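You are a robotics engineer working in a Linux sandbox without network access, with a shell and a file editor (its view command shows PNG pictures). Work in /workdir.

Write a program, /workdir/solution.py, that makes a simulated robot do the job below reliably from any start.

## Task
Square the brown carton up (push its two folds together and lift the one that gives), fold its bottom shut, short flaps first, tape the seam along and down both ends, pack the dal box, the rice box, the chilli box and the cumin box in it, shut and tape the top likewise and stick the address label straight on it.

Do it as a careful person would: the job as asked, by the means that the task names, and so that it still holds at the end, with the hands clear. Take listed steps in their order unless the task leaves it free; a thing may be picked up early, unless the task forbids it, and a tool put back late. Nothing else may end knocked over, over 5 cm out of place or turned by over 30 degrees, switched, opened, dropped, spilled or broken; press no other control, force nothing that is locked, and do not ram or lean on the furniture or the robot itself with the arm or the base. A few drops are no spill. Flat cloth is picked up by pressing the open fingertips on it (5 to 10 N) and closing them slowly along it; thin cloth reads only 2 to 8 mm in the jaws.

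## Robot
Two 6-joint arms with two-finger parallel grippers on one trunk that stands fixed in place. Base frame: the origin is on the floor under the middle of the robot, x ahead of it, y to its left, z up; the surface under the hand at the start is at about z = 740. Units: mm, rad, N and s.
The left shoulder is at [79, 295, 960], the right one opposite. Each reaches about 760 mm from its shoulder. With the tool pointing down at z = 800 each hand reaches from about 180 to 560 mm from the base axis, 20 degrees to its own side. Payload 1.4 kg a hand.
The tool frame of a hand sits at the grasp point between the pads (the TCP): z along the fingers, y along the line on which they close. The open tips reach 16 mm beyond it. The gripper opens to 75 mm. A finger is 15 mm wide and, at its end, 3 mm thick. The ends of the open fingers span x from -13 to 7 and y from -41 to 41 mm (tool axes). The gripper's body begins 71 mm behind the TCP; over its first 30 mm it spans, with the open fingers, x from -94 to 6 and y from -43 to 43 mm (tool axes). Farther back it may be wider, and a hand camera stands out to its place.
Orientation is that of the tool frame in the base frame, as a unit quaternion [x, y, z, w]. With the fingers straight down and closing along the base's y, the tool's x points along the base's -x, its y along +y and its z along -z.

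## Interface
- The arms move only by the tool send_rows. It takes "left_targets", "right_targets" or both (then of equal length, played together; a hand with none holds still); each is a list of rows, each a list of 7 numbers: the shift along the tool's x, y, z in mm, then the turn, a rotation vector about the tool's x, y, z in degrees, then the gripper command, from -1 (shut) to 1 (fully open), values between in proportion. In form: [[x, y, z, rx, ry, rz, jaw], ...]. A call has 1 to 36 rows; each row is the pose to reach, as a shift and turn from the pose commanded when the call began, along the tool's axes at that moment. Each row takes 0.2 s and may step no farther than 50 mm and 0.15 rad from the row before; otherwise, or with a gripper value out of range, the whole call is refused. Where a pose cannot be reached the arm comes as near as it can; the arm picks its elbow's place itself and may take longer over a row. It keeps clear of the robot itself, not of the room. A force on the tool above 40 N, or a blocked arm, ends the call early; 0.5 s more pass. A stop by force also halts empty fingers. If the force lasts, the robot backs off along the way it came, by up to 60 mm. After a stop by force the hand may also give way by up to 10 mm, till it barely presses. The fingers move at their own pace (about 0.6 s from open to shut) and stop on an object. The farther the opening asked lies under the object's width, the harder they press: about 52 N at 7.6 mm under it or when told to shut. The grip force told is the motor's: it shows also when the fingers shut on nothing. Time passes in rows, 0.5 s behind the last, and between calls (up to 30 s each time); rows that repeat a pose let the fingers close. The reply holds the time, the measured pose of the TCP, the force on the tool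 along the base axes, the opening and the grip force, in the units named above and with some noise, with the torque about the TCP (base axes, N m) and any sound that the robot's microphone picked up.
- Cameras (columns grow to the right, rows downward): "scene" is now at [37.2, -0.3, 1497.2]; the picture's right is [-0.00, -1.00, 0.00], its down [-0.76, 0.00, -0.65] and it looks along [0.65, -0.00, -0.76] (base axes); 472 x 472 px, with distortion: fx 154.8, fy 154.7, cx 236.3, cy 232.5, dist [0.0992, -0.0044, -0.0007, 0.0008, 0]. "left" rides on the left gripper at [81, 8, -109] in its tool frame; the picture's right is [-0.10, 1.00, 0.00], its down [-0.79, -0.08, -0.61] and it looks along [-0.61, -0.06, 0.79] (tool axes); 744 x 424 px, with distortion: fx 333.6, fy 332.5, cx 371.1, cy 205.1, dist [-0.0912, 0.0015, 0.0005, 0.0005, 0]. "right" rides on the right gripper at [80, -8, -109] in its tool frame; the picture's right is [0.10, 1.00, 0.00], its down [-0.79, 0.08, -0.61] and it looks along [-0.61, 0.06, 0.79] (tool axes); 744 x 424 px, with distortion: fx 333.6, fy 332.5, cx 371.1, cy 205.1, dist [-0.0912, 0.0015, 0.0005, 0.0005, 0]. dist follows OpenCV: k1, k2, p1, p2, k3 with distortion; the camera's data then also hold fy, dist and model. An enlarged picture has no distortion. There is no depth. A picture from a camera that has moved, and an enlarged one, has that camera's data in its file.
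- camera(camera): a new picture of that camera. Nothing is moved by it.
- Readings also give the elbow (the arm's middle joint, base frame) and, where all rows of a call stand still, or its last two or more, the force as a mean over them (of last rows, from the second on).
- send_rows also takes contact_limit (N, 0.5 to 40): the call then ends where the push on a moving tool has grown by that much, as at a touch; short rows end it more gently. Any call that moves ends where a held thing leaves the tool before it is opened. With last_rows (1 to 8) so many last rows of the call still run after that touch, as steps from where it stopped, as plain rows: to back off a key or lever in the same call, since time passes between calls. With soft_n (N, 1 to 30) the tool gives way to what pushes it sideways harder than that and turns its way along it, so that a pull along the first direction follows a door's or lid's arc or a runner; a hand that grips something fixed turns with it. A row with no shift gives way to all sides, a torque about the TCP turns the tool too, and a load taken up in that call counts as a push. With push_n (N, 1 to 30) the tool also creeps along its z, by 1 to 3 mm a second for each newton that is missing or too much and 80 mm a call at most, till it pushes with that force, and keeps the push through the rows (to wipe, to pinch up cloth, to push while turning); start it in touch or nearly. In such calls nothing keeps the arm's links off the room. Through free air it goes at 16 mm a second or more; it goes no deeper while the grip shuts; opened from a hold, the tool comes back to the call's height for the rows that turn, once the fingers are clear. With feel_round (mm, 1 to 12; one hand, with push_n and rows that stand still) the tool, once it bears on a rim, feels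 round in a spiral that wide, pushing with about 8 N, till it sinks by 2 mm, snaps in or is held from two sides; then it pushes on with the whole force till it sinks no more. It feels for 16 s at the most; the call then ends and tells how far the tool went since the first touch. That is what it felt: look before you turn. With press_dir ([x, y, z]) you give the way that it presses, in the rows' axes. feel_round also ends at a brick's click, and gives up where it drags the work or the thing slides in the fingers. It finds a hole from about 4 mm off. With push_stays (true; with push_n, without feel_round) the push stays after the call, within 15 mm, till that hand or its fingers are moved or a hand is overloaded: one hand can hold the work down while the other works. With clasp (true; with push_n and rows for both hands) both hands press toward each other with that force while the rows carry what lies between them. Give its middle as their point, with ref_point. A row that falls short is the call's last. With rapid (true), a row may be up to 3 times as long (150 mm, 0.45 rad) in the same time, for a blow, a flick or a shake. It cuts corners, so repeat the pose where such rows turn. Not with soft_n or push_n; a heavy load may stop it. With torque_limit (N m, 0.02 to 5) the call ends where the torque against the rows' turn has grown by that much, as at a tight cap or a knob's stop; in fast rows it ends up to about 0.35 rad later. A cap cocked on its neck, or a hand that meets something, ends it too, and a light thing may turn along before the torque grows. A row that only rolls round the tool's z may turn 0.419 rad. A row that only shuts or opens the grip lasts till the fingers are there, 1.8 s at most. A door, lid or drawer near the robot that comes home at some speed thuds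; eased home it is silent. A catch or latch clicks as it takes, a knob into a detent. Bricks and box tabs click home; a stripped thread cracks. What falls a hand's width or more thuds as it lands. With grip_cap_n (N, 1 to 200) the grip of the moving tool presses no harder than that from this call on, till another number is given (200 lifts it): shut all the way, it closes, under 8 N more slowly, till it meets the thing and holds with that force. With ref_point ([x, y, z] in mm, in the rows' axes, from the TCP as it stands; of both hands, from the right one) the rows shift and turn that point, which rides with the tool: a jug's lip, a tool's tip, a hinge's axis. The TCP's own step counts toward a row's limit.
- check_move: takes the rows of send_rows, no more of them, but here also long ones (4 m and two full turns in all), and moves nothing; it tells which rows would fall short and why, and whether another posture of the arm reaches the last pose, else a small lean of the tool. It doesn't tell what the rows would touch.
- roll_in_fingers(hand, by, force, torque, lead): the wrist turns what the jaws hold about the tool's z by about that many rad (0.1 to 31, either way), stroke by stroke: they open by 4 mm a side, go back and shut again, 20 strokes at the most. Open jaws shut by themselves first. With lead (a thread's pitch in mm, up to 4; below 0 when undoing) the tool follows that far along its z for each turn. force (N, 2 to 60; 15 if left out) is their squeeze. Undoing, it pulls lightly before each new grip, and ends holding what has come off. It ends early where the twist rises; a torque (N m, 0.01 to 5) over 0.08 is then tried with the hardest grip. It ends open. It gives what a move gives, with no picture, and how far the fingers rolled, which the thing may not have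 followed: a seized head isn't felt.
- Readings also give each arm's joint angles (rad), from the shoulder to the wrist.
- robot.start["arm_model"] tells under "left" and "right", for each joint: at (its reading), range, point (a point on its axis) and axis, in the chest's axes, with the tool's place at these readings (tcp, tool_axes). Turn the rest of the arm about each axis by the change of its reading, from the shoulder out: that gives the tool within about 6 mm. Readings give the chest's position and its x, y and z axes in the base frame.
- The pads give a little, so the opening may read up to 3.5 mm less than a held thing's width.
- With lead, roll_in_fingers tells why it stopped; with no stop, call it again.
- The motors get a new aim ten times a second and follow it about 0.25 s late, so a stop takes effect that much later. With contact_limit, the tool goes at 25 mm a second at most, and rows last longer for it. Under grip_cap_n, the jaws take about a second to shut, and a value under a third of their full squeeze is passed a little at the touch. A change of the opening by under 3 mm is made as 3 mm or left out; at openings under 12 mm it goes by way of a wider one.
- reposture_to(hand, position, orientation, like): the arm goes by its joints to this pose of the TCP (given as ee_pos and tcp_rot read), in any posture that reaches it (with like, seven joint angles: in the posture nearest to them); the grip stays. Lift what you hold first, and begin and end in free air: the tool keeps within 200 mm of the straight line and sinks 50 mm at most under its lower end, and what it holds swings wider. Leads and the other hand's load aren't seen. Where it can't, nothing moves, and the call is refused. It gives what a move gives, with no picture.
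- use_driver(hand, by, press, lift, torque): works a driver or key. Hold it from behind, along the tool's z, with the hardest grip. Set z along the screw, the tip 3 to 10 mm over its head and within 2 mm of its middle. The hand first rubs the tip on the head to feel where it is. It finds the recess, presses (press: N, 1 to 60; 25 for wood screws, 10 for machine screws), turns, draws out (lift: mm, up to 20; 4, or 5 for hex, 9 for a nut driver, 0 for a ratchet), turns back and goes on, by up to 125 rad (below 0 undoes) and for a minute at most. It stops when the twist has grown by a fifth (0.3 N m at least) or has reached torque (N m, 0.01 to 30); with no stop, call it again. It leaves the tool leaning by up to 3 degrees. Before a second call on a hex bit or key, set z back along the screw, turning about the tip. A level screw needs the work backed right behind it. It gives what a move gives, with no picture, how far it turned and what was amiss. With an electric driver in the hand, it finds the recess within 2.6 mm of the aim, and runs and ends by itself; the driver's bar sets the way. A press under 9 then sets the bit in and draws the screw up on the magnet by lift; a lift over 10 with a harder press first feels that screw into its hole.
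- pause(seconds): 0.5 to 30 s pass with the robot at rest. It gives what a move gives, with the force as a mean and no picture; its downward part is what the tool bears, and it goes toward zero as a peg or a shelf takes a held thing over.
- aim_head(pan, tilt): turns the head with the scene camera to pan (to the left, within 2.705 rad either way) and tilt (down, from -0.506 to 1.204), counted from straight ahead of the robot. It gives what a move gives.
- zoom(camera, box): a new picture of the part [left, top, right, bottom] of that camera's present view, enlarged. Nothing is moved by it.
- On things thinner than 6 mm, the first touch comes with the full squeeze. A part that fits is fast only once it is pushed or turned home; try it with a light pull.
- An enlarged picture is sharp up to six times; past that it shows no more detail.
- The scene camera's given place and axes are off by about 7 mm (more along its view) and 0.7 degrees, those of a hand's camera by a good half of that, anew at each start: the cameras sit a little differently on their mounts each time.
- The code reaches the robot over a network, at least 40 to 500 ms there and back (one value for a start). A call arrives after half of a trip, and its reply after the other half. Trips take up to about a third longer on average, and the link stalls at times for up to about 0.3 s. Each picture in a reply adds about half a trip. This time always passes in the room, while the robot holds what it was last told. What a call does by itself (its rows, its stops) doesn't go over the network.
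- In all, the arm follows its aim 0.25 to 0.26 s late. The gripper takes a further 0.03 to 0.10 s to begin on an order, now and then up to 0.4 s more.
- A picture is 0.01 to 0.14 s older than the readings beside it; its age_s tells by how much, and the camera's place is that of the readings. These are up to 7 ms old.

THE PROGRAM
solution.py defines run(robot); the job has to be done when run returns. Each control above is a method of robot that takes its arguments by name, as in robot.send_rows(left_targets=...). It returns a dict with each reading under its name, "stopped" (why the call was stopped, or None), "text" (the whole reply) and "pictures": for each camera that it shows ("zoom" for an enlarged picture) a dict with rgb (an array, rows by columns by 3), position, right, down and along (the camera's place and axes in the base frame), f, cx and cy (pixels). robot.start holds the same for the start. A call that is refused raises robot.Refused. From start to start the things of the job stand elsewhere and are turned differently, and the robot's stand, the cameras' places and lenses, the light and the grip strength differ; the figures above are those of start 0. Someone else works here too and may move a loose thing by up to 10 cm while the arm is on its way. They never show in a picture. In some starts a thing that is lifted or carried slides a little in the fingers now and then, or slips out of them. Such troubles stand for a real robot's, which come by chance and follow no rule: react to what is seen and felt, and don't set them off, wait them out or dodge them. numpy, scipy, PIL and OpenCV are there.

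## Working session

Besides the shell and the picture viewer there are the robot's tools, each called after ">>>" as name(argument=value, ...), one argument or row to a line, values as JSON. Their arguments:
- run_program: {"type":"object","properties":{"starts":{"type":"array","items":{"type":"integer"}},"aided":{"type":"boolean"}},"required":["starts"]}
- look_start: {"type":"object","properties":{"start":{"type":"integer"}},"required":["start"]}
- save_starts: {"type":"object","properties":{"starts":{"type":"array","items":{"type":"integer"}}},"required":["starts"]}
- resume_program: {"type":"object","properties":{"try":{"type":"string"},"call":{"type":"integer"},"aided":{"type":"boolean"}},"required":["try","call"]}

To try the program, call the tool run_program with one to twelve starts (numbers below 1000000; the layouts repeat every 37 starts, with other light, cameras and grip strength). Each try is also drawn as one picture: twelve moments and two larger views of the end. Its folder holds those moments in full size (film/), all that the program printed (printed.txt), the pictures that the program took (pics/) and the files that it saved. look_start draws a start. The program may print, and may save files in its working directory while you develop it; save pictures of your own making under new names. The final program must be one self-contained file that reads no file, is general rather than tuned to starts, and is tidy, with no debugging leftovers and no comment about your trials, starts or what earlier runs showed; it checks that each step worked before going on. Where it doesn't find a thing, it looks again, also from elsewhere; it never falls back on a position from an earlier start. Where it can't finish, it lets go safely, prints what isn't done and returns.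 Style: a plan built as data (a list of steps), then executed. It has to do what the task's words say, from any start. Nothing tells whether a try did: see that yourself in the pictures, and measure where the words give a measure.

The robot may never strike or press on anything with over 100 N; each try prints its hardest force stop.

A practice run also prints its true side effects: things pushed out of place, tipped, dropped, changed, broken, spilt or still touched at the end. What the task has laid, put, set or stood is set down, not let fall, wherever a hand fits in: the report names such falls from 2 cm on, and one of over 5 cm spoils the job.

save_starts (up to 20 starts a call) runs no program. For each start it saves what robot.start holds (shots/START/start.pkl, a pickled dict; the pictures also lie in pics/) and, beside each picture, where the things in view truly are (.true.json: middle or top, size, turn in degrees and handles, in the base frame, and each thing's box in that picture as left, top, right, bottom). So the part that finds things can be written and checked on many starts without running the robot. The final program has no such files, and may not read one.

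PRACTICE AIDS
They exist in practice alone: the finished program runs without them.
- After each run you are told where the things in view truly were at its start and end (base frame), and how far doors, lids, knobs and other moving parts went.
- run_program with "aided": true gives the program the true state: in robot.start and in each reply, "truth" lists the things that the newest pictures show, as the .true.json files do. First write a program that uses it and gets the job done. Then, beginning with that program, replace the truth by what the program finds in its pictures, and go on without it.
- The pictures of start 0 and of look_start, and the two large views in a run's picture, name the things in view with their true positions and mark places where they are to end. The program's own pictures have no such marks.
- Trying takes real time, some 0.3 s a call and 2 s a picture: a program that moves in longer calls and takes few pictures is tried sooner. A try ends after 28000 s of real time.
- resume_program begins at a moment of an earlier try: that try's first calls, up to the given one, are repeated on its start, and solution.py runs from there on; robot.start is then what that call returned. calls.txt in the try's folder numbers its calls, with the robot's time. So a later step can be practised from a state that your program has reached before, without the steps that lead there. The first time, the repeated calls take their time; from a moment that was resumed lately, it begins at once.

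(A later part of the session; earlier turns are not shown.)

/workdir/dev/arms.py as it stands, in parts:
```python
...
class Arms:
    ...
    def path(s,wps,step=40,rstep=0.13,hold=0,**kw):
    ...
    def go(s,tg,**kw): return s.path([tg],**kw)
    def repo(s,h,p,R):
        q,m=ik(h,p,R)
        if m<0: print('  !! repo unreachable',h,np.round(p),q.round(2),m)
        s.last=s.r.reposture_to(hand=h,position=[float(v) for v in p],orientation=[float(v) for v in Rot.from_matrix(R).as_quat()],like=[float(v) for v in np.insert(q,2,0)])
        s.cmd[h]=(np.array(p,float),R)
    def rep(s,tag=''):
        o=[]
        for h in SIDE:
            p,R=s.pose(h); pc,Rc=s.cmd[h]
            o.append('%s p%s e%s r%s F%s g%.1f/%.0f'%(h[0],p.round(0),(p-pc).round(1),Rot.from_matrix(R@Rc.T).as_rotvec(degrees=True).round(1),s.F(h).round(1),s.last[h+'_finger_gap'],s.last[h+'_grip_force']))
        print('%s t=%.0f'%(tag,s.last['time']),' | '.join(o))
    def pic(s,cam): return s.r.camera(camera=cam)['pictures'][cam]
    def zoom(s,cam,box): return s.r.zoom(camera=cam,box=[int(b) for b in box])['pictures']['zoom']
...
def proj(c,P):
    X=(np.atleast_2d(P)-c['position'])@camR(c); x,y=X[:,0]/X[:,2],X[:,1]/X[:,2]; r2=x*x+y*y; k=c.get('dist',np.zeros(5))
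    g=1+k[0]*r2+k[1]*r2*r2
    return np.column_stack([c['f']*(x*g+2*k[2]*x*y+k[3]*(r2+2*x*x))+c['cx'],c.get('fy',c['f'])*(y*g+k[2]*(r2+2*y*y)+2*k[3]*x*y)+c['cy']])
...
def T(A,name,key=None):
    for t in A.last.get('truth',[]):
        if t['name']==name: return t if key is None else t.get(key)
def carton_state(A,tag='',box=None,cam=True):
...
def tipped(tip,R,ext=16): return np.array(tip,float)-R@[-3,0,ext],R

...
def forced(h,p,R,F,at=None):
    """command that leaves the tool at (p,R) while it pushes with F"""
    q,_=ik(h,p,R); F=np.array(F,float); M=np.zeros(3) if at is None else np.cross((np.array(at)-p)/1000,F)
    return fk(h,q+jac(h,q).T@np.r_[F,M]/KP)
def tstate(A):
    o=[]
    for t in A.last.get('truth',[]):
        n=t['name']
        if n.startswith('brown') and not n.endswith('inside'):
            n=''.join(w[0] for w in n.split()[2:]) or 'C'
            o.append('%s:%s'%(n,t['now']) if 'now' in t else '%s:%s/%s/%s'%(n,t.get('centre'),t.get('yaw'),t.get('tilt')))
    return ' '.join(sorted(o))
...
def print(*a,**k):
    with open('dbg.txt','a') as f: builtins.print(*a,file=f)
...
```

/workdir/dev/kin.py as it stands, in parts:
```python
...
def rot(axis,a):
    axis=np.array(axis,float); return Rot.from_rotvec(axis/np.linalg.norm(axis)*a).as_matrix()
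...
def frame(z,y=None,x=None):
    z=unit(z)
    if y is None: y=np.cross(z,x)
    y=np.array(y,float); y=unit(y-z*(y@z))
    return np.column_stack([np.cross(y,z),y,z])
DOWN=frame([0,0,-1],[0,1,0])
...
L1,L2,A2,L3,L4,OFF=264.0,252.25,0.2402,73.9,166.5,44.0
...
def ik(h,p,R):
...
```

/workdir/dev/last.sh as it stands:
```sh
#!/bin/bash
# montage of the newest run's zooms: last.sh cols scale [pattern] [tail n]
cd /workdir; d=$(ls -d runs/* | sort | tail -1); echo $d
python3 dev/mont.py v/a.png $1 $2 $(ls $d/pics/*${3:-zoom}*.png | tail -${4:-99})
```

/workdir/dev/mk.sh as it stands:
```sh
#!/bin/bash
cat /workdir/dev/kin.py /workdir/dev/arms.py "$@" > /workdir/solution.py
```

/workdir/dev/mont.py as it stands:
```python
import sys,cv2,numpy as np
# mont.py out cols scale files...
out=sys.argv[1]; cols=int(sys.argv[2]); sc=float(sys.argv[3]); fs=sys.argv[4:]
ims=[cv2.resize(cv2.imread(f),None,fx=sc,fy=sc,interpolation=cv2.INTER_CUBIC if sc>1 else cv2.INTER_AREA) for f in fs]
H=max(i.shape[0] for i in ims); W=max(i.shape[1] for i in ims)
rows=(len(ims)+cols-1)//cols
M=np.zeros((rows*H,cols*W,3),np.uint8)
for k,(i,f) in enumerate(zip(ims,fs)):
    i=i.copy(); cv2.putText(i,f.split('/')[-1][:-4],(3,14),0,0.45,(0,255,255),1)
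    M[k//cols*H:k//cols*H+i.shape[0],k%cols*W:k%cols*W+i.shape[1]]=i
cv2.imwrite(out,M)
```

```bash
cd /workdir; cat > dev/e4.py <<'E'
def run(robot):
    A=Arms(robot); 
    Rz=rot([0,0,1],np.radians(-84+90)); C=np.array([379,-30,0.])
    W=lambda x,y,z:C+Rz@[x,y,z]
    RR=Rz@rot([1,0,0],np.radians(55))@DOWN
    c=A.pic('scene'); u=proj(c,W(0,0,820))[0]; BOX=[int(v) for v in (u[0]-75,u[1]-75,u[0]+75,u[1]+75)]
    RL=A.cmd['left'][1]
    RP=Rz@rot([0,0,1],-0.5)@rot([0,1,0],np.radians(-45))@DOWN
    A.path([{'left':tipped(W(0,170,800),RL)},{'left':tipped(W(-150,170,820),RL)},{'left':tipped(W(-150,100,800),RP)},{'left':tipped(W(-118,85,770),RP)}],hold=1)
    print(tstate(A)[:130])
    A.go({'left':forced('left',*tipped(W(-118,85,746),RP),[0,0,-8])},step=10,hold=1); A.rep(); print(tstate(A)[:130])
    def cmd(th):
        t=np.radians(th); r=150; Q=W(0,-120-r*np.cos(t),742+r*np.sin(t))
        return {'right':tipped(Q,rot(Rz[:,0],-np.radians(max(0,th-90)*0.6))@RR)}
    cur=90
    for th in (130,110,90,70,50,30,70,160,130,110,90,70,50):
        n=int(abs(th-cur)/5)
        A.path([cmd(cur+(th-cur)*i/n) for i in range(1,n+1)],hold=2); cur=th; A.rep('th%d'%th); print('    ',tstate(A)[:130])
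        if th in (30,160,50): carton_state(A,'',BOX)
    robot.pause(seconds=10);carton_state(A,'',BOX)
E
dev/mk.sh dev/e4.py
```

```text
(no output)
```

>>> resume_program(
  try="014_start12",
  call=11,
  aided=true,
)

```text
start 12: the program ran to its end; ended at 73 s after 22 calls; force stops 0; side effects: kit carton back bottom is still touched; picture: runs/015_start12/film.png
truly, at the start (base frame, mm): brown carton middle [379.0, -32.0, 742.0], turned -85.0 degrees; dal box middle [372.0, 301.0, 773.0], turned 47.0 degrees; brown carton inside top [335.0, -36.0, 828.0], turned -85.0 degrees; rice box middle [541.0, 344.0, 773.0], turned 143.0 degrees; chilli box middle [516.0, 163.0, 770.0], turned 87.0 degrees; cumin box middle [664.0, 269.0, 770.0], turned -35.0 degrees; address label middle [658.0, -371.0, 815.0], turned -91.0 degrees; brown carton left bottom flap middle [286.0, -6.0, 749.0], turned to 0.0 degrees (shut 90.0, open 0.0); brown carton front bottom flap middle [286.0, -41.0, 742.0], turned to 0.0 degrees (shut 90.0, open 0.0); brown carton left wall middle [376.0, 3.0, 749.0], turned to 2.0 degrees (shut 90.0, open 0.0); brown carton back bottom flap middle [301.0, -210.0, 752.0], turned to 0.0 degrees (shut 90.0, open 0.0); brown carton back wall middle [394.0, -202.0, 752.0], turned to 178.0 degrees (shut 90.0, open 0.0); brown carton left top flap middle [465.0, 11.0, 749.0], turned to 0.0 degrees (shut 90.0, open 0.0); brown carton front top flap middle [473.0, -24.0, 742.0], turned to 0.0 degrees (shut 90.0, open 0.0); brown carton back top flap middle [488.0, -193.0, 752.0], turned to 0.0 degrees (shut 90.0, open 0.0)
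truly, at the end (base frame, mm): brown carton middle [386.0, 107.0, 742.0], turned -73.0 degrees; dal box middle [327.0, 360.0, 773.0], turned 33.0 degrees; brown carton inside top [344.0, 94.0, 829.0], turned -73.0 degrees; rice box middle [541.0, 344.0, 773.0], turned 143.0 degrees; chilli box middle [534.0, 257.0, 770.0], turned 49.0 degrees; cumin box middle [664.0, 269.0, 770.0], turned -35.0 degrees; address label middle [658.0, -371.0, 815.0], turned -91.0 degrees; brown carton left bottom flap middle [279.0, 154.0, 817.0], turned to 1.7 degrees (shut 90.0, open 0.0); brown carton front bottom flap middle [296.0, 80.0, 742.0], turned to -0.7 degrees (shut 90.0, open 0.0); brown carton back bottom flap middle [323.0, -6.0, 891.0], turned to -1.2 degrees (shut 90.0, open 0.0); brown carton left wall middle [364.0, 181.0, 817.0], turned to 57.9 degrees (shut 90.0, open 0.0); brown carton right bottom flap middle [348.0, -77.0, 816.0], turned to 1.4 degrees (shut 90.0, open 0.0); brown carton right wall middle [435.0, -52.0, 815.0], turned to 57.9 degrees (shut 90.0, open 0.0); brown carton back wall middle [413.0, 21.0, 890.0], turned to 122.1 degrees (shut 90.0, open 0.0); brown carton right top flap middle [521.0, -26.0, 814.0], turned to 0.2 degrees (shut 90.0, open 0.0); brown carton left top flap middle [451.0, 206.0, 816.0], turned to 0.5 degrees (shut 90.0, open 0.0)
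truly, parts that move: brown carton left bottom flap turns from 90 (shut) to 0 (open) degrees: 0 at the start, 0 to 8.8 on the way, 1.7 at the end; brown carton front bottom flap turns from 90 (shut) to 0 (open) degrees: 0 at the start, -4.7 to 0.1 on the way, -0.7 at the end; brown carton left wall turns from 90 (shut) to 0 (open) degrees: 2 at the start, 2 to 135 on the way, 57.9 at the end; brown carton back bottom flap turns from 90 (shut) to 0 (open) degrees: 0 at the start, -5.8 to 0 on the way, -1.2 at the end; brown carton back wall turns from 90 (shut) to 0 (open) degrees: 178 at the start, 45 to 178 on the way, 122.1 at the end; brown carton left top flap turns from 90 (shut) to 0 (open) degrees: 0 at the start, 0 to 0.5 on the way, 0.5 at the end; brown carton front top flap turns from 90 (shut) to 0 (open) degrees: 0 at the start, 0 to 2 on the way, 1.1 at the end; brown carton back top flap turns from 90 (shut) to 0 (open) degrees: 0 at the start, 0 to 0 on the way, 0 at the end
```

```bash
cd /workdir; cat runs/015_start12/dbg.txt; dev/last.sh 3 1
```

```text
  ## None ["left hand out of reach, approached as far as the arm can: row 11 (row 11: the arm would meet the robot's body; short by 7.0 mm and 0.087 rad)"]
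C:[379.0, -30.0, 742.0]/-84.0/0 bbf:0.0 btf:0.0 bw:88.6 fbf:0.0 ftf:0.0 lbf:0.0 lw:91.4 rbf:-0.0 rtf:-0.0
  ## None ["left hand out of reach, approached as far as the arm can: row 1 (row 1: the arm would meet the robot's body; short by 10.0 mm and 0.052 rad)"]
 t=28 l p[204.  93. 814.] e[0. 0. 0.] r[0. 0. 0.] F[0.2 2.  0.2] g0.0/39 | r p[ 388. -160.  928.] e[0.  0.1 0. ] r[ 0.1  0.  -0. ] F[ 1.1 -1.2  3.9] g0.0/39
C:[379.0, -30.0, 742.0]/-84.0/0 bbf:0.0 btf:0.0 bw:88.6 fbf:0.0 ftf:0.0 lbf:0.0 lw:91.4 rbf:-0.0 rtf:-0.0
th130 t=30 l p[187. 123. 797.] e[-16.9  30.  -17.5] r[6.3 4.8 4. ] F[-0.1  5.8 -2.1] g0.0/39 | r p[409. -83. 891.] e[ 29.3 -21.4  20. ] r[-1.1 -7.  -1.9] F[  0.5 -10.5  18.9] g0.0/38
     C:[420.0, -69.0, 749.0]/-71.0/3 bbf:-5.6 btf:-0.0 bw:45.0 fbf:0.1 ftf:2.0 lbf:7.6 lw:135.0 rbf:0.0 rtf:-0.0
th110 t=32 l p[195. 108. 804.] e[ -8.8  14.7 -10.5] r[3.1 2.3 1.3] F[-1.4  1.5 -1. ] g0.0/39 | r p[ 393. -113.  882.] e[  8.5  -3.1 -12.5] r[-1.8 -3.2  0.6] F[ 3.2 -1.7  1.9] g0.0/38
     C:[411.0, -93.0, 742.0]/-74.0/0 bbf:-1.0 btf:0.0 bw:45.0 fbf:0.0 ftf:1.0 lbf:2.0 lw:135.0 rbf:-0.0 rtf:-0.0
th90 t=34 l p[201. 100. 809.] e[-2.4  7.2 -5.5] r[1.5 0.8 1.2] F[ 1.1  1.3 -1. ] g0.0/39 | r p[ 390. -167.  884.] e[  0.3  -4.4 -17.3] r[-3.5 -1.   0.8] F[-1.2  0.3  0.2] g0.0/38
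     C:[411.0, -94.0, 742.0]/-74.0/0 bbf:-1.0 btf:0.0 bw:59.3 fbf:0.0 ftf:1.0 lbf:1.3 lw:120.7 rbf:-0.0 rtf:-0.0
th70 t=36 l p[202. 100. 809.] e[-2.3  6.9 -5.3] r[1.5 0.8 1.2] F[-0.3  0.4 -1.3] g0.0/39 | r p[ 397. -219.  879.] e[  1.6  -5.1 -13.5] r[-3.4 -1.1  0.9] F[-0.8  0.3 -0.3] g0.0/38
     C:[411.0, -94.0, 742.0]/-74.0/0 bbf:-1.0 btf:0.0 bw:79.1 fbf:0.0 ftf:1.0 lbf:1.3 lw:100.9 rbf:-0.0 rtf:-0.0
th50 t=39 l p[202.  99. 810.] e[-2.3  6.1 -4.5] r[1.3 0.7 0.9] F[-0.1  0.9 -0.2] g0.0/38 | r p[ 403. -265.  855.] e[  3.1  -6.1 -10.9] r[-3.4 -1.2  0.9] F[0.  0.1 1.1] g0.0/39
     C:[411.0, -94.0, 742.0]/-74.0/0 bbf:-1.0 btf:0.0 bw:96.2 fbf:0.0 ftf:1.0 lbf:1.3 lw:83.8 rbf:-0.0 rtf:-0.0
     C:[411.0, -94.0, 742.0]/-74.0/0 i:[368.0, -106.0, 828.0]/-74.0/None rbf:-0.0 rw:83.6 lbf:1.3 rtf:-0.0 bbf:-1.0 bw:96.4 fbf:0.0 lw:83.6 btf:0.0
th30 t=41 l p[202.  99. 810.] e[-2.2  5.8 -4.4] r[1.3 0.7 0.9] F[-0.1  0.3 -0.7] g0.0/39 | r p[ 408. -300.  818.] e[ 4.6 -7.7 -8.5] r[-3.4 -1.1  0.9] F[-0.3 -0.1 -0.7] g0.0/38
     C:[411.0, -94.0, 742.0]/-74.0/0 bbf:-1.0 btf:0.0 bw:96.5 fbf:0.0 lbf:1.3 lw:83.5 rbf:-0.0 rtf:-0.0 rw:83.5
     C:[411.0, -94.0, 742.0]/-74.0/0 i:[368.0, -106.0, 828.0]/-74.0/None rbf:-0.0 rw:83.5 lbf:1.3 rtf:-0.0 lw:83.5 bbf:-1.0 fbf:0.0 bw:96.5 btf:0.0
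th70 t=45 l p[202.  98. 810.] e[-2.   5.6 -4.1] r[1.2 0.7 0.8] F[-0.5  0.5 -0.8] g0.0/39 | r p[ 397. -221.  874.] e[  1.4  -7.6 -17.8] r[-3.9 -0.9  1. ] F[ 2.  -1.2 -0.6] g0.0/39
     C:[408.0, -75.0, 742.0]/-77.0/0 bbf:-0.9 btf:0.0 bw:91.0 fbf:0.0 lbf:1.3 lw:89.0 rbf:-0.0 rtf:-0.0 rw:89.0
th160 t=50 l p[186. 118. 800.] e[-17.7  24.7 -13.9] r[5.1 4.8 2.9] F[-5.3  6.2  4.8] g0.0/38 | r p[455. -55. 803.] e[ 80.5 -41.9  -5.6] r[ -5.5 -15.1  -5.2] F[ 14.8 -11.3   4.8] g0.0/38
     C:[344.0, 196.0, 756.0]/-56.0/7 bbf:-5.8 btf:0.0 bw:135.5 fbf:-4.7 lbf:8.8 lw:44.5 rbf:1.0 rtf:0.2 rw:44.5
     C:[344.0, 196.0, 757.0]/-56.0/7 i:[315.0, 165.0, 844.0]/-56.0/None lbf:8.8 fbf:-4.7 rbf:1.0 rtf:0.2 bw:135.5 bbf:-5.8 lw:44.5 btf:0.0 ltf:0.5
th130 t=53 l p[187. 118. 800.] e[-16.9  24.9 -13.6] r[5.3 4.3 2.4] F[-4.3  4.8  3. ] g0.0/39 | r p[402. -89. 837.] e[ 22.8 -27.4 -33.9] r[-7.8 -5.5 -0.7] F[ 5.1 -5.8 -0.8] g0.0/39
     C:[375.0, 136.0, 744.0]/-71.0/1 bbf:-4.4 btf:0.0 bw:126.6 fbf:-1.7 lbf:5.4 ltf:0.5 lw:53.4 rbf:3.8 rtf:0.3
th110 t=55 l p[201. 100. 810.] e[-3.1  7.7 -4.6] r[1.4 0.7 1.2] F[-1.   2.   0.3] g0.0/39 | r p[ 383. -115.  870.] e[ -1.1  -5.6 -24.8] r[-3.8 -0.6  1.2] F[ 0.8  0.8 -0.6] g0.0/39
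     C:[386.0, 107.0, 742.0]/-73.0/0 bbf:-1.2 btf:0.0 bw:121.9 fbf:-0.9 lbf:2.1 ltf:0.5 lw:58.1 rbf:1.4 rtf:0.3
th90 t=57 l p[201. 100. 810.] e[-2.7  7.4 -4.1] r[1.2 0.7 1.2] F[-0.4  1.6  0.3] g0.0/38 | r p[ 390. -168.  883.] e[ -0.1  -5.5 -18. ] r[-3.6 -1.1  1.2] F[-1.3  0.3  0.4] g0.0/38
     C:[386.0, 107.0, 742.0]/-73.0/0 bbf:-1.2 btf:0.0 bw:122.0 fbf:-0.8 lbf:1.9 ltf:0.5 lw:58.0 rbf:1.4 rtf:0.3
th70 t=59 l p[201. 100. 810.] e[-2.6  7.1 -3.9] r[1.2 0.6 1.2] F[-2.1  2.1  0.9] g0.0/38 | r p[ 396. -218.  878.] e[  0.9  -4.6 -14.5] r[-3.2 -1.   1.1] F[-1.7  1.1  0. ] g0.0/39
     C:[386.0, 107.0, 742.0]/-73.0/0 bbf:-1.2 bw:122.0 fbf:-0.7 ftf:1.1 lbf:1.8 ltf:0.5 lw:58.0 rbf:1.4 rtf:0.3
th50 t=61 l p[202.  99. 810.] e[-2.3  6.6 -3.7] r[1.2 0.6 1.2] F[-1.   1.8 -0.3] g0.0/38 | r p[ 403. -264.  855.] e[  3.3  -5.6 -10.9] r[-3.1 -1.2  1.1] F[-0.7  0.5  0.9] g0.0/38
     C:[386.0, 107.0, 742.0]/-73.0/0 bbf:-1.2 bw:122.0 fbf:-0.7 ftf:1.1 lbf:1.7 ltf:0.5 lw:58.0 rbf:1.4 rtf:0.3
     C:[386.0, 107.0, 742.0]/-73.0/0 i:[344.0, 95.0, 829.0]/-73.0/None lbf:1.7 fbf:-0.7 lw:58.0 bbf:-1.2 rbf:1.4 rw:58.0 bw:122.0 rtf:0.3 ltf:0.5
     C:[386.0, 107.0, 742.0]/-73.0/0 i:[344.0, 95.0, 829.0]/-73.0/None lbf:1.7 fbf:-0.7 bbf:-1.2 lw:57.9 rbf:1.4 rw:57.9 bw:122.1 rtf:0.2 ltf:0.5
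runs/015_start12
```

View /workdir/v/a.png

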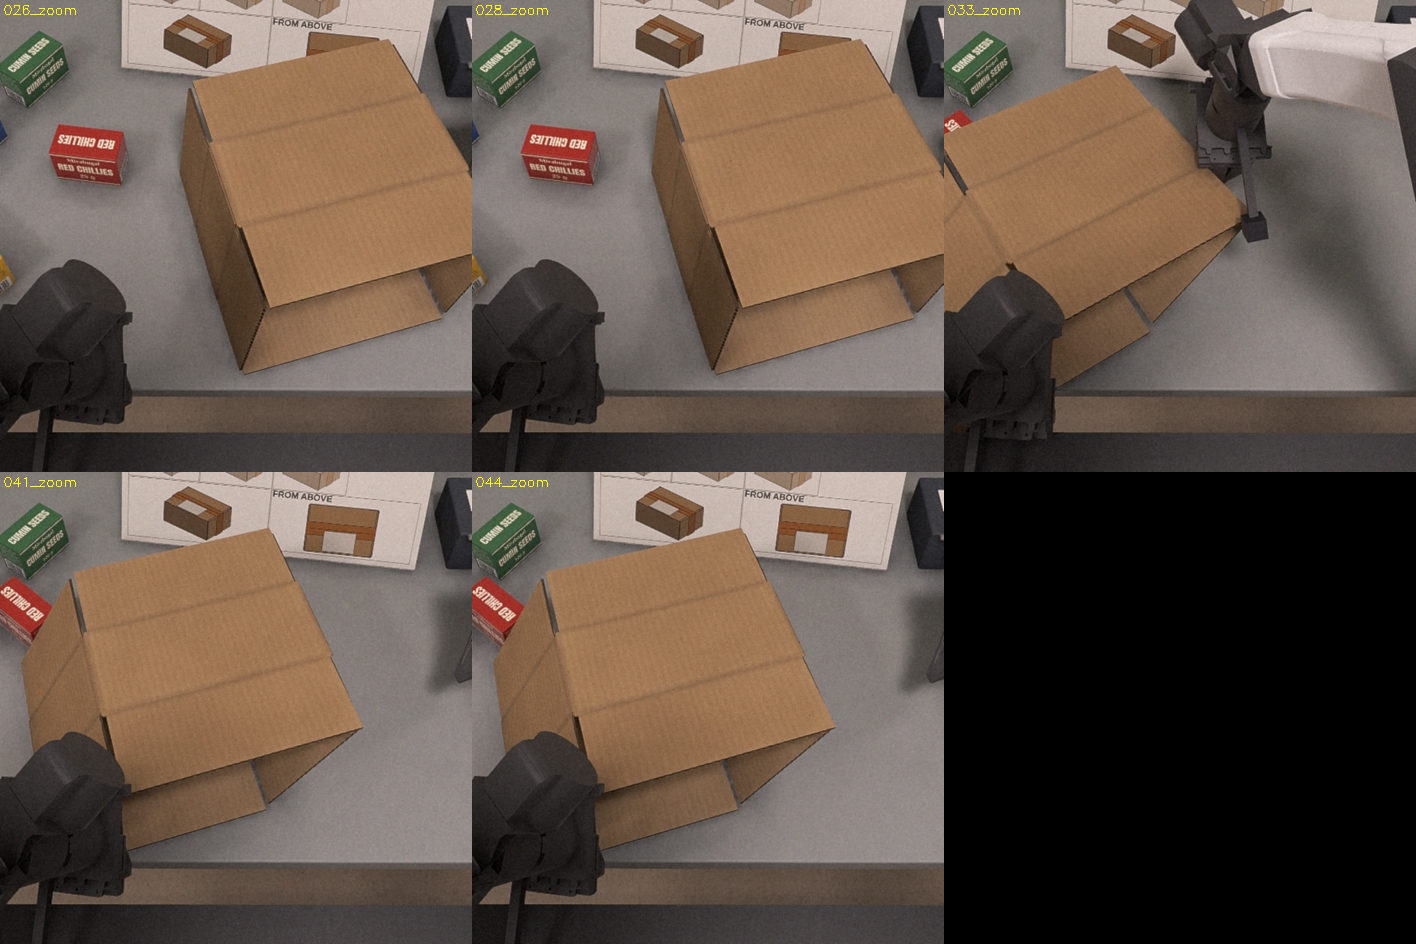

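```bash
cd /workdir
cat > dev/s1.py <<'E'
exec(open('/workdir/dev/kin.py').read())
import itertools
np.set_printoptions(suppress=True,linewidth=200,precision=2)
def gunpose(d,alpha,roller,gam,rev,ug):
    z=np.array([0,0,1.]); a=np.radians(alpha)
    u=-np.sin(a)*d-np.cos(a)*z; v=np.cos(a)*d-np.sin(a)*z; w=np.cross(v,u)
    p=roller+(ug-141)*u+(17-50)*v
    g=np.radians(gam); tz=-w*np.cos(g)+u*np.sin(g); tx=(-u*np.cos(g)-w*np.sin(g))*(-1 if rev else 1)
    return p,frame(tz,x=tx)
def score(h,psi,c,top,gam,rev,a0=0,a1=68,verbose=False):
    d=np.array([np.cos(psi),np.sin(psi),0]); C=np.array([*c,top]); z=np.array([0,0,1.]); m=9
    for s,zz,al in ((-150,-55,a0),(-132,12,a0),(0,12,a0),(0,12,30),(120,12,a1),(134,-55,a1)):
        p,R=gunpose(d,al,C+s*d+zz*z,gam,rev,-50 if rev else -80)
        q,mm=ik(h,p,R); W=p-R@[OFF,0,L4]
        mm=min(mm,(np.hypot(*W[:2])-200)/100,(W[0]-100)/100,(np.hypot(*p[:2])-180)/100)
        if verbose: print(s,zz,al,p.round(),W.round(),q,round(mm,2))
        m=min(m,mm)
    return m
if __name__=='__main__':
  for h in ('right','left'):
   for rev in (0,1):
    for gam in (-20,0,20,40,60):
      for a1 in (68,35):
        res=[]
        for psi in range(0,360,15):
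            for cx in range(350,651,50):
                for cy in range(-250,251,50):
                    m=score(h,np.radians(psi),(cx,cy),845,gam,rev,0,a1)
                    if m>0: res.append((round(min(m,score(h,np.radians(psi),(cx,cy),927,gam,rev,0,a1)),2),psi,cx,cy))
        res.sort(reverse=True); ok=[r for r in res if r[0]>0.05]
        print(h,'rev',rev,'gam',gam,'a1',a1,len(ok),sorted(set(r[1] for r in ok)),[(float(r[0]),*r[1:]) for r in res[:3]],flush=True)
E
time python3 dev/s1.py
```

```text
right rev 0 gam -20 a1 68 0 [] []
right rev 0 gam -20 a1 35 0 [] []
right rev 0 gam 0 a1 68 0 [] []
right rev 0 gam 0 a1 35 0 [] []
right rev 0 gam 20 a1 68 0 [] []
right rev 0 gam 20 a1 35 0 [] [(-0.3, 165, 400, -200)]
right rev 0 gam 40 a1 68 0 [] []
right rev 0 gam 40 a1 35 0 [] []
right rev 0 gam 60 a1 68 0 [] []
right rev 0 gam 60 a1 35 0 [] []
right rev 1 gam -20 a1 68 30 [105, 120, 135, 150] [(0.34, 135, 550, 150), (0.33, 120, 650, 0), (0.3, 120, 650, -50)]
right rev 1 gam -20 a1 35 34 [105, 120, 135, 150, 165] [(0.38, 120, 650, 50), (0.35, 150, 450, 250), (0.34, 135, 550, 150)]
right rev 1 gam 0 a1 68 83 [75, 90, 105, 120, 135, 150] [(0.64, 120, 550, 0), (0.58, 105, 600, -150), (0.55, 120, 600, -50)]
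right rev 1 gam 0 a1 35 156 [60, 75, 90, 105, 120, 135, 150, 165] [(0.72, 105, 650, -150), (0.67, 120, 600, 0), (0.64, 120, 550, 0)]
right rev 1 gam 20 a1 68 43 [90, 105, 120, 135] [(0.49, 105, 550, -250), (0.48, 120, 550, -50), (0.48, 120, 550, -100)]
right rev 1 gam 20 a1 35 68 [75, 90, 105, 120, 135] [(0.77, 105, 550, -200), (0.76, 105, 500, -250), (0.69, 105, 500, -200)]
right rev 1 gam 40 a1 68 3 [105, 120] [(0.21, 120, 450, -150), (0.2, 105, 500, -250), (0.17, 105, 450, -250)]
right rev 1 gam 40 a1 35 10 [105, 120] [(0.5, 105, 450, -250), (0.3, 105, 450, -200), (0.27, 105, 400, -250)]
right rev 1 gam 60 a1 68 0 [] []
right rev 1 gam 60 a1 35 0 [] [(-0.25, 120, 400, -200), (-0.27, 120, 400, -250), (-0.38, 120, 450, -150)]
left rev 0 gam -20 a1 68 0 [] []
left rev 0 gam -20 a1 35 0 [] []
left rev 0 gam 0 a1 68 0 [] []
left rev 0 gam 0 a1 35 0 [] []
left rev 0 gam 20 a1 68 0 [] []
left rev 0 gam 20 a1 35 0 [] [(-0.37, 135, 400, 200)]
left rev 0 gam 40 a1 68 0 [] []
left rev 0 gam 40 a1 35 0 [] []
left rev 0 gam 60 a1 68 0 [] []
left rev 0 gam 60 a1 35 0 [] []
left rev 1 gam -20 a1 68 38 [30, 45, 60, 75, 90] [(0.36, 60, 600, -100), (0.36, 45, 500, -200), (0.32, 75, 650, 50)]
left rev 1 gam -20 a1 35 38 [30, 45, 60, 75, 90] [(0.4, 60, 650, -50), (0.34, 45, 500, -200), (0.32, 60, 600, -100)]
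left rev 1 gam 0 a1 68 101 [30, 45, 60, 75, 90, 105] [(0.58, 75, 650, 100), (0.58, 60, 550, 50), (0.58, 60, 550, 0)]
left rev 1 gam 0 a1 35 177 [15, 30, 45, 60, 75, 90, 105, 120] [(0.67, 75, 650, 150), (0.67, 45, 500, -100), (0.64, 60, 550, -50)]
left rev 1 gam 20 a1 68 89 [30, 45, 60, 75, 90, 105, 120] [(0.53, 90, 550, 200), (0.51, 75, 450, 50), (0.49, 75, 550, 100)]
left rev 1 gam 20 a1 35 106 [30, 45, 60, 75, 90, 105, 120] [(0.82, 90, 500, 200), (0.78, 90, 550, 250), (0.75, 75, 550, 150)]
left rev 1 gam 40 a1 68 18 [60, 75, 90, 105] [(0.22, 90, 450, 200), (0.21, 105, 400, 250), (0.21, 90, 400, 200)]
left rev 1 gam 40 a1 35 30 [60, 75, 90, 105] [(0.5, 90, 450, 250), (0.5, 75, 400, 150), (0.42, 90, 400, 250)]
left rev 1 gam 60 a1 68 0 [] [(-0.47, 105, 400, 200)]
left rev 1 gam 60 a1 35 0 [] [(-0.21, 90, 350, 200), (-0.22, 75, 350, 150), (-0.25, 90, 400, 200)]
real	0m58.181s
user	0m58.266s
sys	0m0.040s
```

```bash
cd /workdir; cat tools_list.py; python3 tools_list.py 2>&1 | head -60
```

```text
import json,pickle,glob,sys
for s in sorted(int(p.split('/')[1]) for p in glob.glob('shots/*')):
    th={}
    for c in ['scene','right','left']:
        for t in json.load(open('shots/%d/pics/000_%s.true.json'%(s,c)))['things']: th[t['name']]=t
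    d=pickle.load(open('shots/%d/start.pkl'%s,'rb'))
    print('---',s,d['left_ee_pos'],d['right_ee_pos'],d['head pan, tilt'],d['pictures']['scene']['f'],d['pictures']['scene']['rgb'].shape,d['pictures']['left']['f'])
    for n,t in th.items():
        if 'flap' in n or 'wall' in n: continue
        print('  ',n,t.get('centre',t.get('top')),t.get('size'),t.get('yaw'),t.get('tilt'))
--- 0 [331.7, 213.7, 979.7] [312.5, -116.0, 979.5] [-0.003, 0.857] 154.8 (472, 472, 3) 333.6
   dal box [422.0, 170.0, 773.0] [100.0, 50.0, 66.0] 120.0 0
   brown carton inside [420.0, -44.0, 828.0] [228.0, 158.0] -83.0 None
   rice box [521.0, 297.0, 773.0] [100.0, 50.0, 66.0] 52.0 0
   chilli box [383.0, 316.0, 770.0] [85.0, 45.0, 60.0] 91.0 0
   cumin box [666.0, 181.0, 770.0] [85.0, 45.0, 60.0] -6.0 0
   address label [777.0, -377.0, 815.0] [76.0, 114.0, 0.0] -111.0 0
--- 1 [305.0, 132.9, 980.9] [264.3, -69.0, 979.9] [0.099, 0.956] 199.4 (472, 472, 3) 333.6
   dal box [343.0, 328.0, 773.0] [100.0, 50.0, 66.0] -91.0 0
   brown carton inside [468.0, -34.0, 828.0] [228.0, 158.0] -109.0 None
   rice box [603.0, 177.0, 773.0] [100.0, 50.0, 66.0] -172.0 0
   chilli box [718.0, 269.0, 770.0] [85.0, 45.0, 60.0] -42.0 0
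   cumin box [384.0, 216.0, 770.0] [85.0, 45.0, 60.0] 122.0 0
   address label [687.0, -345.0, 815.0] [76.0, 114.0, 0.0] -90.0 0
--- 2 [200.4, 518.7, 998.7] [271.2, -29.5, 979.4] [0.244, 0.918] 177.0 (472, 472, 3) 333.6
   dal box [361.0, 283.0, 773.0] [100.0, 50.0, 66.0] -167.0 0
   brown carton inside [430.0, 87.0, 828.0] [228.0, 158.0] -106.0 None
   rice box [462.0, 479.0, 773.0] [100.0, 50.0, 66.0] 159.0 0
   chilli box [503.0, 288.0, 770.0] [85.0, 45.0, 60.0] 29.0 0
   cumin box [644.0, 369.0, 770.0] [85.0, 45.0, 60.0] -101.0 0
   address label [793.0, -231.0, 815.0] [76.0, 114.0, 0.0] -127.0 0
   red tape gun [500.0, -304.0, 769.0] [307.0, 125.0, 58.0] 6.0 0
--- 3 [290.6, 165.2, 979.7] [315.6, -109.7, 979.4] [0.08, 1.038] 155.9 (472, 472, 3) 333.6
   dal box [305.0, 189.0, 773.0] [100.0, 50.0, 66.0] -86.0 0
   brown carton inside [407.0, -42.0, 828.0] [228.0, 158.0] -100.0 None
   rice box [339.0, 346.0, 773.0] [100.0, 50.0, 66.0] -19.0 0
   chilli box [411.0, 143.0, 770.0] [85.0, 45.0, 60.0] 146.0 0
   cumin box [564.0, 138.0, 770.0] [85.0, 45.0, 60.0] -87.0 0
   address label [615.0, -417.0, 815.0] [76.0, 114.0, 0.0] -117.0 0
--- 4 [252.0, 475.8, 980.1] [263.7, -71.1, 980.4] [0.03, 1.045] 185.2 (472, 472, 3) 333.6
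   brown carton [496.0, -58.0, 742.0] [240.0, 101.0, 4.0] -101.0 0
   dal box [520.0, 314.0, 773.0] [100.0, 50.0, 66.0] 164.0 0
   brown carton inside [452.0, -50.0, 828.0] [228.0, 158.0] -101.0 None
   rice box [281.0, 186.0, 773.0] [100.0, 50.0, 66.0] -150.0 0
   chilli box [656.0, 209.0, 770.0] [85.0, 45.0, 60.0] -24.0 0
   cumin box [503.0, 174.0, 770.0] [85.0, 45.0, 60.0] -120.0 0
   address label [665.0, -396.0, 815.0] [76.0, 114.0, 0.0] -101.0 0
--- 5 [325.7, 222.5, 1009.6] [267.8, -50.3, 980.5] [-0.003, 1.04] 183.0 (472, 472, 3) 333.6
   dal box [279.0, 251.0, 773.0] [100.0, 50.0, 66.0] -76.0 0
   brown carton inside [418.0, 26.0, 828.0] [228.0, 158.0] -99.0 None
   rice box [393.0, 304.0, 773.0] [100.0, 50.0, 66.0] -169.0 0
   chilli box [511.0, 314.0, 770.0] [85.0, 45.0, 60.0] 66.0 0
   cumin box [621.0, 180.0, 770.0] [85.0, 45.0, 60.0] -53.0 0
   address label [637.0, -395.0, 815.0] [76.0, 114.0, 0.0] -90.0 0
--- 6 [241.8, 486.3, 1001.4] [310.9, -120.1, 979.3] [0.038, 1.143] 206.8 (472, 472, 3) 333.6
   dal box [335.0, 308.0, 773.0] [100.0, 50.0, 66.0] -173.0 0
   brown carton inside [437.0, -35.0, 828.0] [228.0, 158.0] -90.0 None
   rice box [403.0, 170.0, 773.0] [100.0, 50.0, 66.0] -34.0 0
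   chilli box [552.0, 283.0, 770.0] [85.0, 45.0, 60.0] -113.0 0
   cumin box [654.0, 306.0, 770.0] [85.0, 45.0, 60.0] 78.0 0
   address label [687.0, -395.0, 815.0] [76.0, 114.0, 0.0] -90.0 0
--- 7 [287.4, 168.7, 1030.6] [310.2, -121.4, 979.6] [-0.026, 1.031] 162.6 (472, 472, 3) 333.6
   dal box [325.0, 212.0, 773.0] [100.0, 50.0, 66.0] 136.0 0
   brown carton inside [411.0, -1.0, 828.0] [228.0, 158.0] -85.0 None
   rice box [560.0, 304.0, 773.0] [100.0, 50.0, 66.0] 102.0 0
   chilli box [635.0, 34.0, 770.0] [85.0, 45.0, 60.0] -93.0 0
   cumin box [468.0, 210.0, 770.0] [85.0, 45.0, 60.0] 0.0 0
   address label [659.0, -411.0, 815.0] [76.0, 114.0, 0.0] -89.0 0
   red tape gun [436.0, -494.0, 769.0] [307.0, 125.0, 58.0] 12.0 0
--- 8 [308.7, 126.9, 1005.5] [267.8, -58.8, 1006.8] [0.024, 1.03] 176.9 (472, 472, 3) 333.6
```

```bash
cd /workdir; cat >> dev/arms.py <<'E'
Z=np.array([0,0,1.])
def gun_truth(A):
    t=T(A,'red tape gun'); return None if t is None else (t['centre'],t['yaw'],t['tilt'])
def gun_axes(yaw):
    u=np.array([np.cos(yaw),np.sin(yaw),0]); return u,np.cross(u,Z)
def gunpose(d,alpha,roller,ug=-55):
    a=np.radians(alpha)
    u=-np.sin(a)*d-np.cos(a)*Z; v=np.cos(a)*d-np.sin(a)*Z; w=np.cross(v,u)
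    return np.array(roller,float)+(ug-141)*u+(17-50)*v-6*w,frame(-w,x=u)
def box_at(c,P,half):
    u=proj(c,P)[0]; w=half*c['f']/np.linalg.norm(np.array(P)-c['position'])
    return [int(v) for v in (max(0,u[0]-w),max(0,u[1]-w),min(472,u[0]+w),min(472,u[1]+w))]
E
cat > dev/e5.py <<'E'
def run(robot):
    A=Arms(robot); robot.aim_head(pan=-0.5,tilt=0.95)
    A.go({'right':([330,-250,960],DOWN)})
    c=A.pic('scene'); A.go({'right':([330,-250,961],DOWN)})
    G,yaw,_=gun_truth(A); G=np.array(G); yaw=np.radians(yaw); print(G,yaw)
    u,v=gun_axes(yaw); BOX=box_at(c,G,260)
    H=G-80*u+17*v; R=frame(-Z,x=-u)
    A.path([{'right':(H+[0,0,120],R,0.5)},{'right':(H+[0,0,60],R)}],hold=1); A.zoom('scene',BOX)
    A.go({'right':(H+[0,0,-6],R)},step=15,hold=2); A.rep('at')
    A.go({'right':(H+[0,0,-6],R,-1)},hold=3); A.rep('shut'); print(gun_truth(A))
    A.go({'right':(H+[0,0,50],R)},step=15,hold=4); A.rep('lift'); print(gun_truth(A)); A.zoom('scene',BOX)
    y2=np.radians(40); u,v=gun_axes(y2); R=frame(-Z,x=-u)
    A.go({'right':(H+[0,0,50],R)},hold=2); A.rep('turn'); print(gun_truth(A))
    A.go({'right':(H+[0,0,-6],R)},step=10,hold=2); A.rep('down'); print(gun_truth(A))
    A.go({'right':(H+[0,0,-6],R,0.5)},hold=2);A.go({'right':(H+[0,0,90],R)}); print(gun_truth(A)); A.zoom('scene',BOX)
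    G,yaw,_=gun_truth(A); G=np.array(G); yaw=np.radians(yaw);u,v=gun_axes(yaw)
    H=G-55*u+17*v; R=frame(-Z,x=u)
    A.repo('right',H+[0,0,100],R); A.rep('repo'); A.pic('right')
    A.go({'right':(H+[0,0,-6],R)},step=15,hold=2); A.rep('at');print(gun_truth(A))
    A.go({'right':(H+[0,0,-6],R,-1)},hold=3); A.rep('shut'); print(gun_truth(A))
    A.go({'right':(H+[0,0,80],R)},step=15,hold=4); A.rep('lift'); print(gun_truth(A)); A.zoom('scene',BOX)
E
dev/mk.sh dev/e5.py
```

```text
(no output)
```

>>> run_program(
  starts=[7],
  aided=true,
)

```text
start 7: the program ran to its end; ended at 28 s after 21 calls; force stops 0; side effects: kit gun is still touched; picture: runs/016_start7/film.png
truly, at the start (base frame, mm): dal box middle [325.0, 212.0, 773.0], turned 136.0 degrees; brown carton inside top [411.0, -1.0, 828.0], turned -85.0 degrees; rice box middle [560.0, 304.0, 773.0], turned 102.0 degrees; chilli box middle [635.0, 34.0, 770.0], turned -93.0 degrees; cumin box middle [468.0, 210.0, 770.0], turned 0.0 degrees; address label middle [659.0, -411.0, 815.0], turned -89.0 degrees; brown carton back bottom flap middle [378.0, -175.0, 752.0], turned to 0.0 degrees (shut 90.0, open 0.0); brown carton front bottom flap middle [362.0, -6.0, 742.0], turned to 0.0 degrees (shut 90.0, open 0.0); brown carton back wall middle [471.0, -166.0, 752.0], turned to 178.0 degrees (shut 90.0, open 0.0); brown carton left bottom flap middle [362.0, 30.0, 749.0], turned to 0.0 degrees (shut 90.0, open 0.0); brown carton left wall middle [452.0, 38.0, 749.0], turned to 2.0 degrees (shut 90.0, open 0.0); brown carton back top flap middle [565.0, -157.0, 752.0], turned to 0.0 degrees (shut 90.0, open 0.0); brown carton front top flap middle [549.0, 12.0, 742.0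], turned to 0.0 degrees (shut 90.0, open 0.0); brown carton left top flap middle [541.0, 47.0, 749.0], turned to 0.0 degrees (shut 90.0, open 0.0); red tape gun middle [436.0, -494.0, 769.0], turned 12.0 degrees
truly, at the end (base frame, mm): dal box middle [325.0, 212.0, 773.0], turned 136.0 degrees; brown carton inside top [411.0, -1.0, 828.0], turned -85.0 degrees; rice box middle [560.0, 304.0, 773.0], turned 102.0 degrees; chilli box middle [635.0, 34.0, 770.0], turned -93.0 degrees; cumin box middle [468.0, 210.0, 770.0], turned 0.0 degrees; address label middle [659.0, -411.0, 815.0], turned -89.0 degrees; red tape gun middle [404.0, -469.0, 838.0], turned 32.0 degrees; brown carton left bottom flap middle [362.0, 30.0, 749.0], turned to 0.0 degrees (shut 90.0, open 0.0); label feeder middle [685.0, -410.0, 777.0], turned -89.0 degrees; brown carton front bottom flap middle [362.0, -6.0, 742.0], turned to 0.0 degrees (shut 90.0, open 0.0); brown carton back bottom flap middle [378.0, -175.0, 752.0], turned to 0.0 degrees (shut 90.0, open 0.0); brown carton left wall middle [452.0, 38.0, 749.0], turned to 2.0 degrees (shut 90.0, open 0.0); brown carton back wall middle [471.0, -166.0, 752.0], turned to 178.0 degrees (shut 90.0, open 0.0); brown carton left top flap middle [541.0, 47.0, 749.0], turned to 0.0 degrees (shut 90.0, open 0.0); brown carton back top flap middle [565.0, -157.0, 752.0], turned to 0.0 degrees (shut 90.0, open 0.0)
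truly, parts that move: brown carton back bottom flap turns from 90 (shut) to 0 (open) degrees: 0 at the start, 0 to 0 on the way, 0 at the end; brown carton front bottom flap turns from 90 (shut) to 0 (open) degrees: 0 at the start, 0 to 0 on the way, 0 at the end; brown carton back wall turns from 90 (shut) to 0 (open) degrees: 178 at the start, 178 to 178 on the way, 178 at the end; brown carton left bottom flap turns from 90 (shut) to 0 (open) degrees: 0 at the start, 0 to 0 on the way, 0 at the end; brown carton left wall turns from 90 (shut) to 0 (open) degrees: 2 at the start, 2 to 2 on the way, 2 at the end; brown carton back top flap turns from 90 (shut) to 0 (open) degrees: 0 at the start, 0 to 0 on the way, 0 at the end; brown carton front top flap turns from 90 (shut) to 0 (open) degrees: 0 at the start, 0 to 0 on the way, 0 at the end; brown carton left top flap turns from 90 (shut) to 0 (open) degrees: 0 at the start, 0 to 0 on the way, 0 at the end
```

```bash
cd /workdir; cat $(ls -d runs/* | tail -1)/dbg.txt; dev/last.sh 2 1.4
```

```text
[ 436. -494.  769.] 0.20943951023931956
at t=8 l p[ 287.  169. 1031.] e[0.  0.1 0. ] r[0. 0. 0.] F[ 0.2 -0.9 -0.5] g74.9/0 | r p[ 361. -527.  765.] e[0.  0.4 1.6] r[-0.1 -0.1  0.1] F[ 1.2 -0.2  0.8] g56.1/0
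shut t=10 l p[ 287.  169. 1031.] e[0.  0.1 0. ] r[0. 0. 0.] F[ 0.4 -0.4 -0.2] g74.9/0 | r p[ 361. -527.  764.] e[0.1 0.4 0.8] r[-0.3 -0.   0.3] F[-1.5  0.1 -0.1] g21.8/60
([436.0, -493.0, 769.0], 9.0, 0)
lift t=12 l p[ 287.  169. 1031.] e[0.  0.1 0. ] r[0. 0. 0.] F[-0.8 -0.4 -0.2] g74.9/0 | r p[ 350. -524.  808.] e[-10.8   3.8 -11.4] r[0.6 2.6 0.2] F[-0.3  0.1 -3.4] g21.8/60
([426.0, -489.0, 809.0], 9.0, 3)
turn t=14 l p[ 287.  169. 1031.] e[0.  0.1 0. ] r[0. 0. 0.] F[ 0.3  0.6 -0.2] g74.9/0 | r p[ 352. -528.  808.] e[ -8.8  -0.2 -11. ] r[-0.2  2.4 -0.2] F[ 0.8 -1.2 -3.6] g21.8/60
([404.0, -465.0, 811.0], 36.0, 3)
down t=16 l p[ 287.  169. 1031.] e[0.  0.1 0. ] r[0. 0. 0.] F[-0.6  0.1  0. ] g74.9/0 | r p[ 359. -529.  764.] e[-2.1 -1.7  1.5] r[-0.7  0.2 -0.2] F[ 0.4 -0.3 -0.8] g21.8/60
([411.0, -465.0, 769.0], 36.0, 0)
([411.0, -465.0, 769.0], 36.0, 0)
repo t=21 l p[ 287.  169. 1031.] e[0. 0. 0.] r[0. 0. 0.] F[-0.1 -0.2 -0.2] g74.9/0 | r p[ 377. -510.  868.] e[ 0.1  0.8 -1.3] r[0.1 0.  0. ] F[-0.5 -0.1  0.3] g55.8/0
at t=24 l p[ 287.  169. 1031.] e[0. 0. 0.] r[0. 0. 0.] F[-0.2 -0.6  0.7] g74.9/0 | r p[ 378. -512.  765.] e[ 1.2 -1.   2.1] r[-0.1 -0.   0.1] F[-0.4  0.   0.1] g55.8/0
([411.0, -465.0, 769.0], 36.0, 0)
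shut t=25 l p[ 287.  169. 1031.] e[0. 0. 0.] r[0. 0. 0.] F[ 0.2 -0.1 -0.4] g74.9/0 | r p[ 378. -512.  764.] e[ 1.3 -1.   1.5] r[-0.2 -0.1  0.3] F[-1.   1.3  1.6] g21.8/60
([415.0, -469.0, 769.0], 32.0, 1)
lift t=28 l p[ 287.  169. 1031.] e[0. 0. 0.] r[0. 0. 0.] F[0.5 0.5 0.4] g74.9/0 | r p[ 368. -510.  836.] e[ -8.5   1.  -13.1] r[-0.1  2.9  0. ] F[-0.9  0.1 -4.3] g21.8/60
([404.0, -469.0, 838.0], 32.0, 3)
runs/016_start7
```

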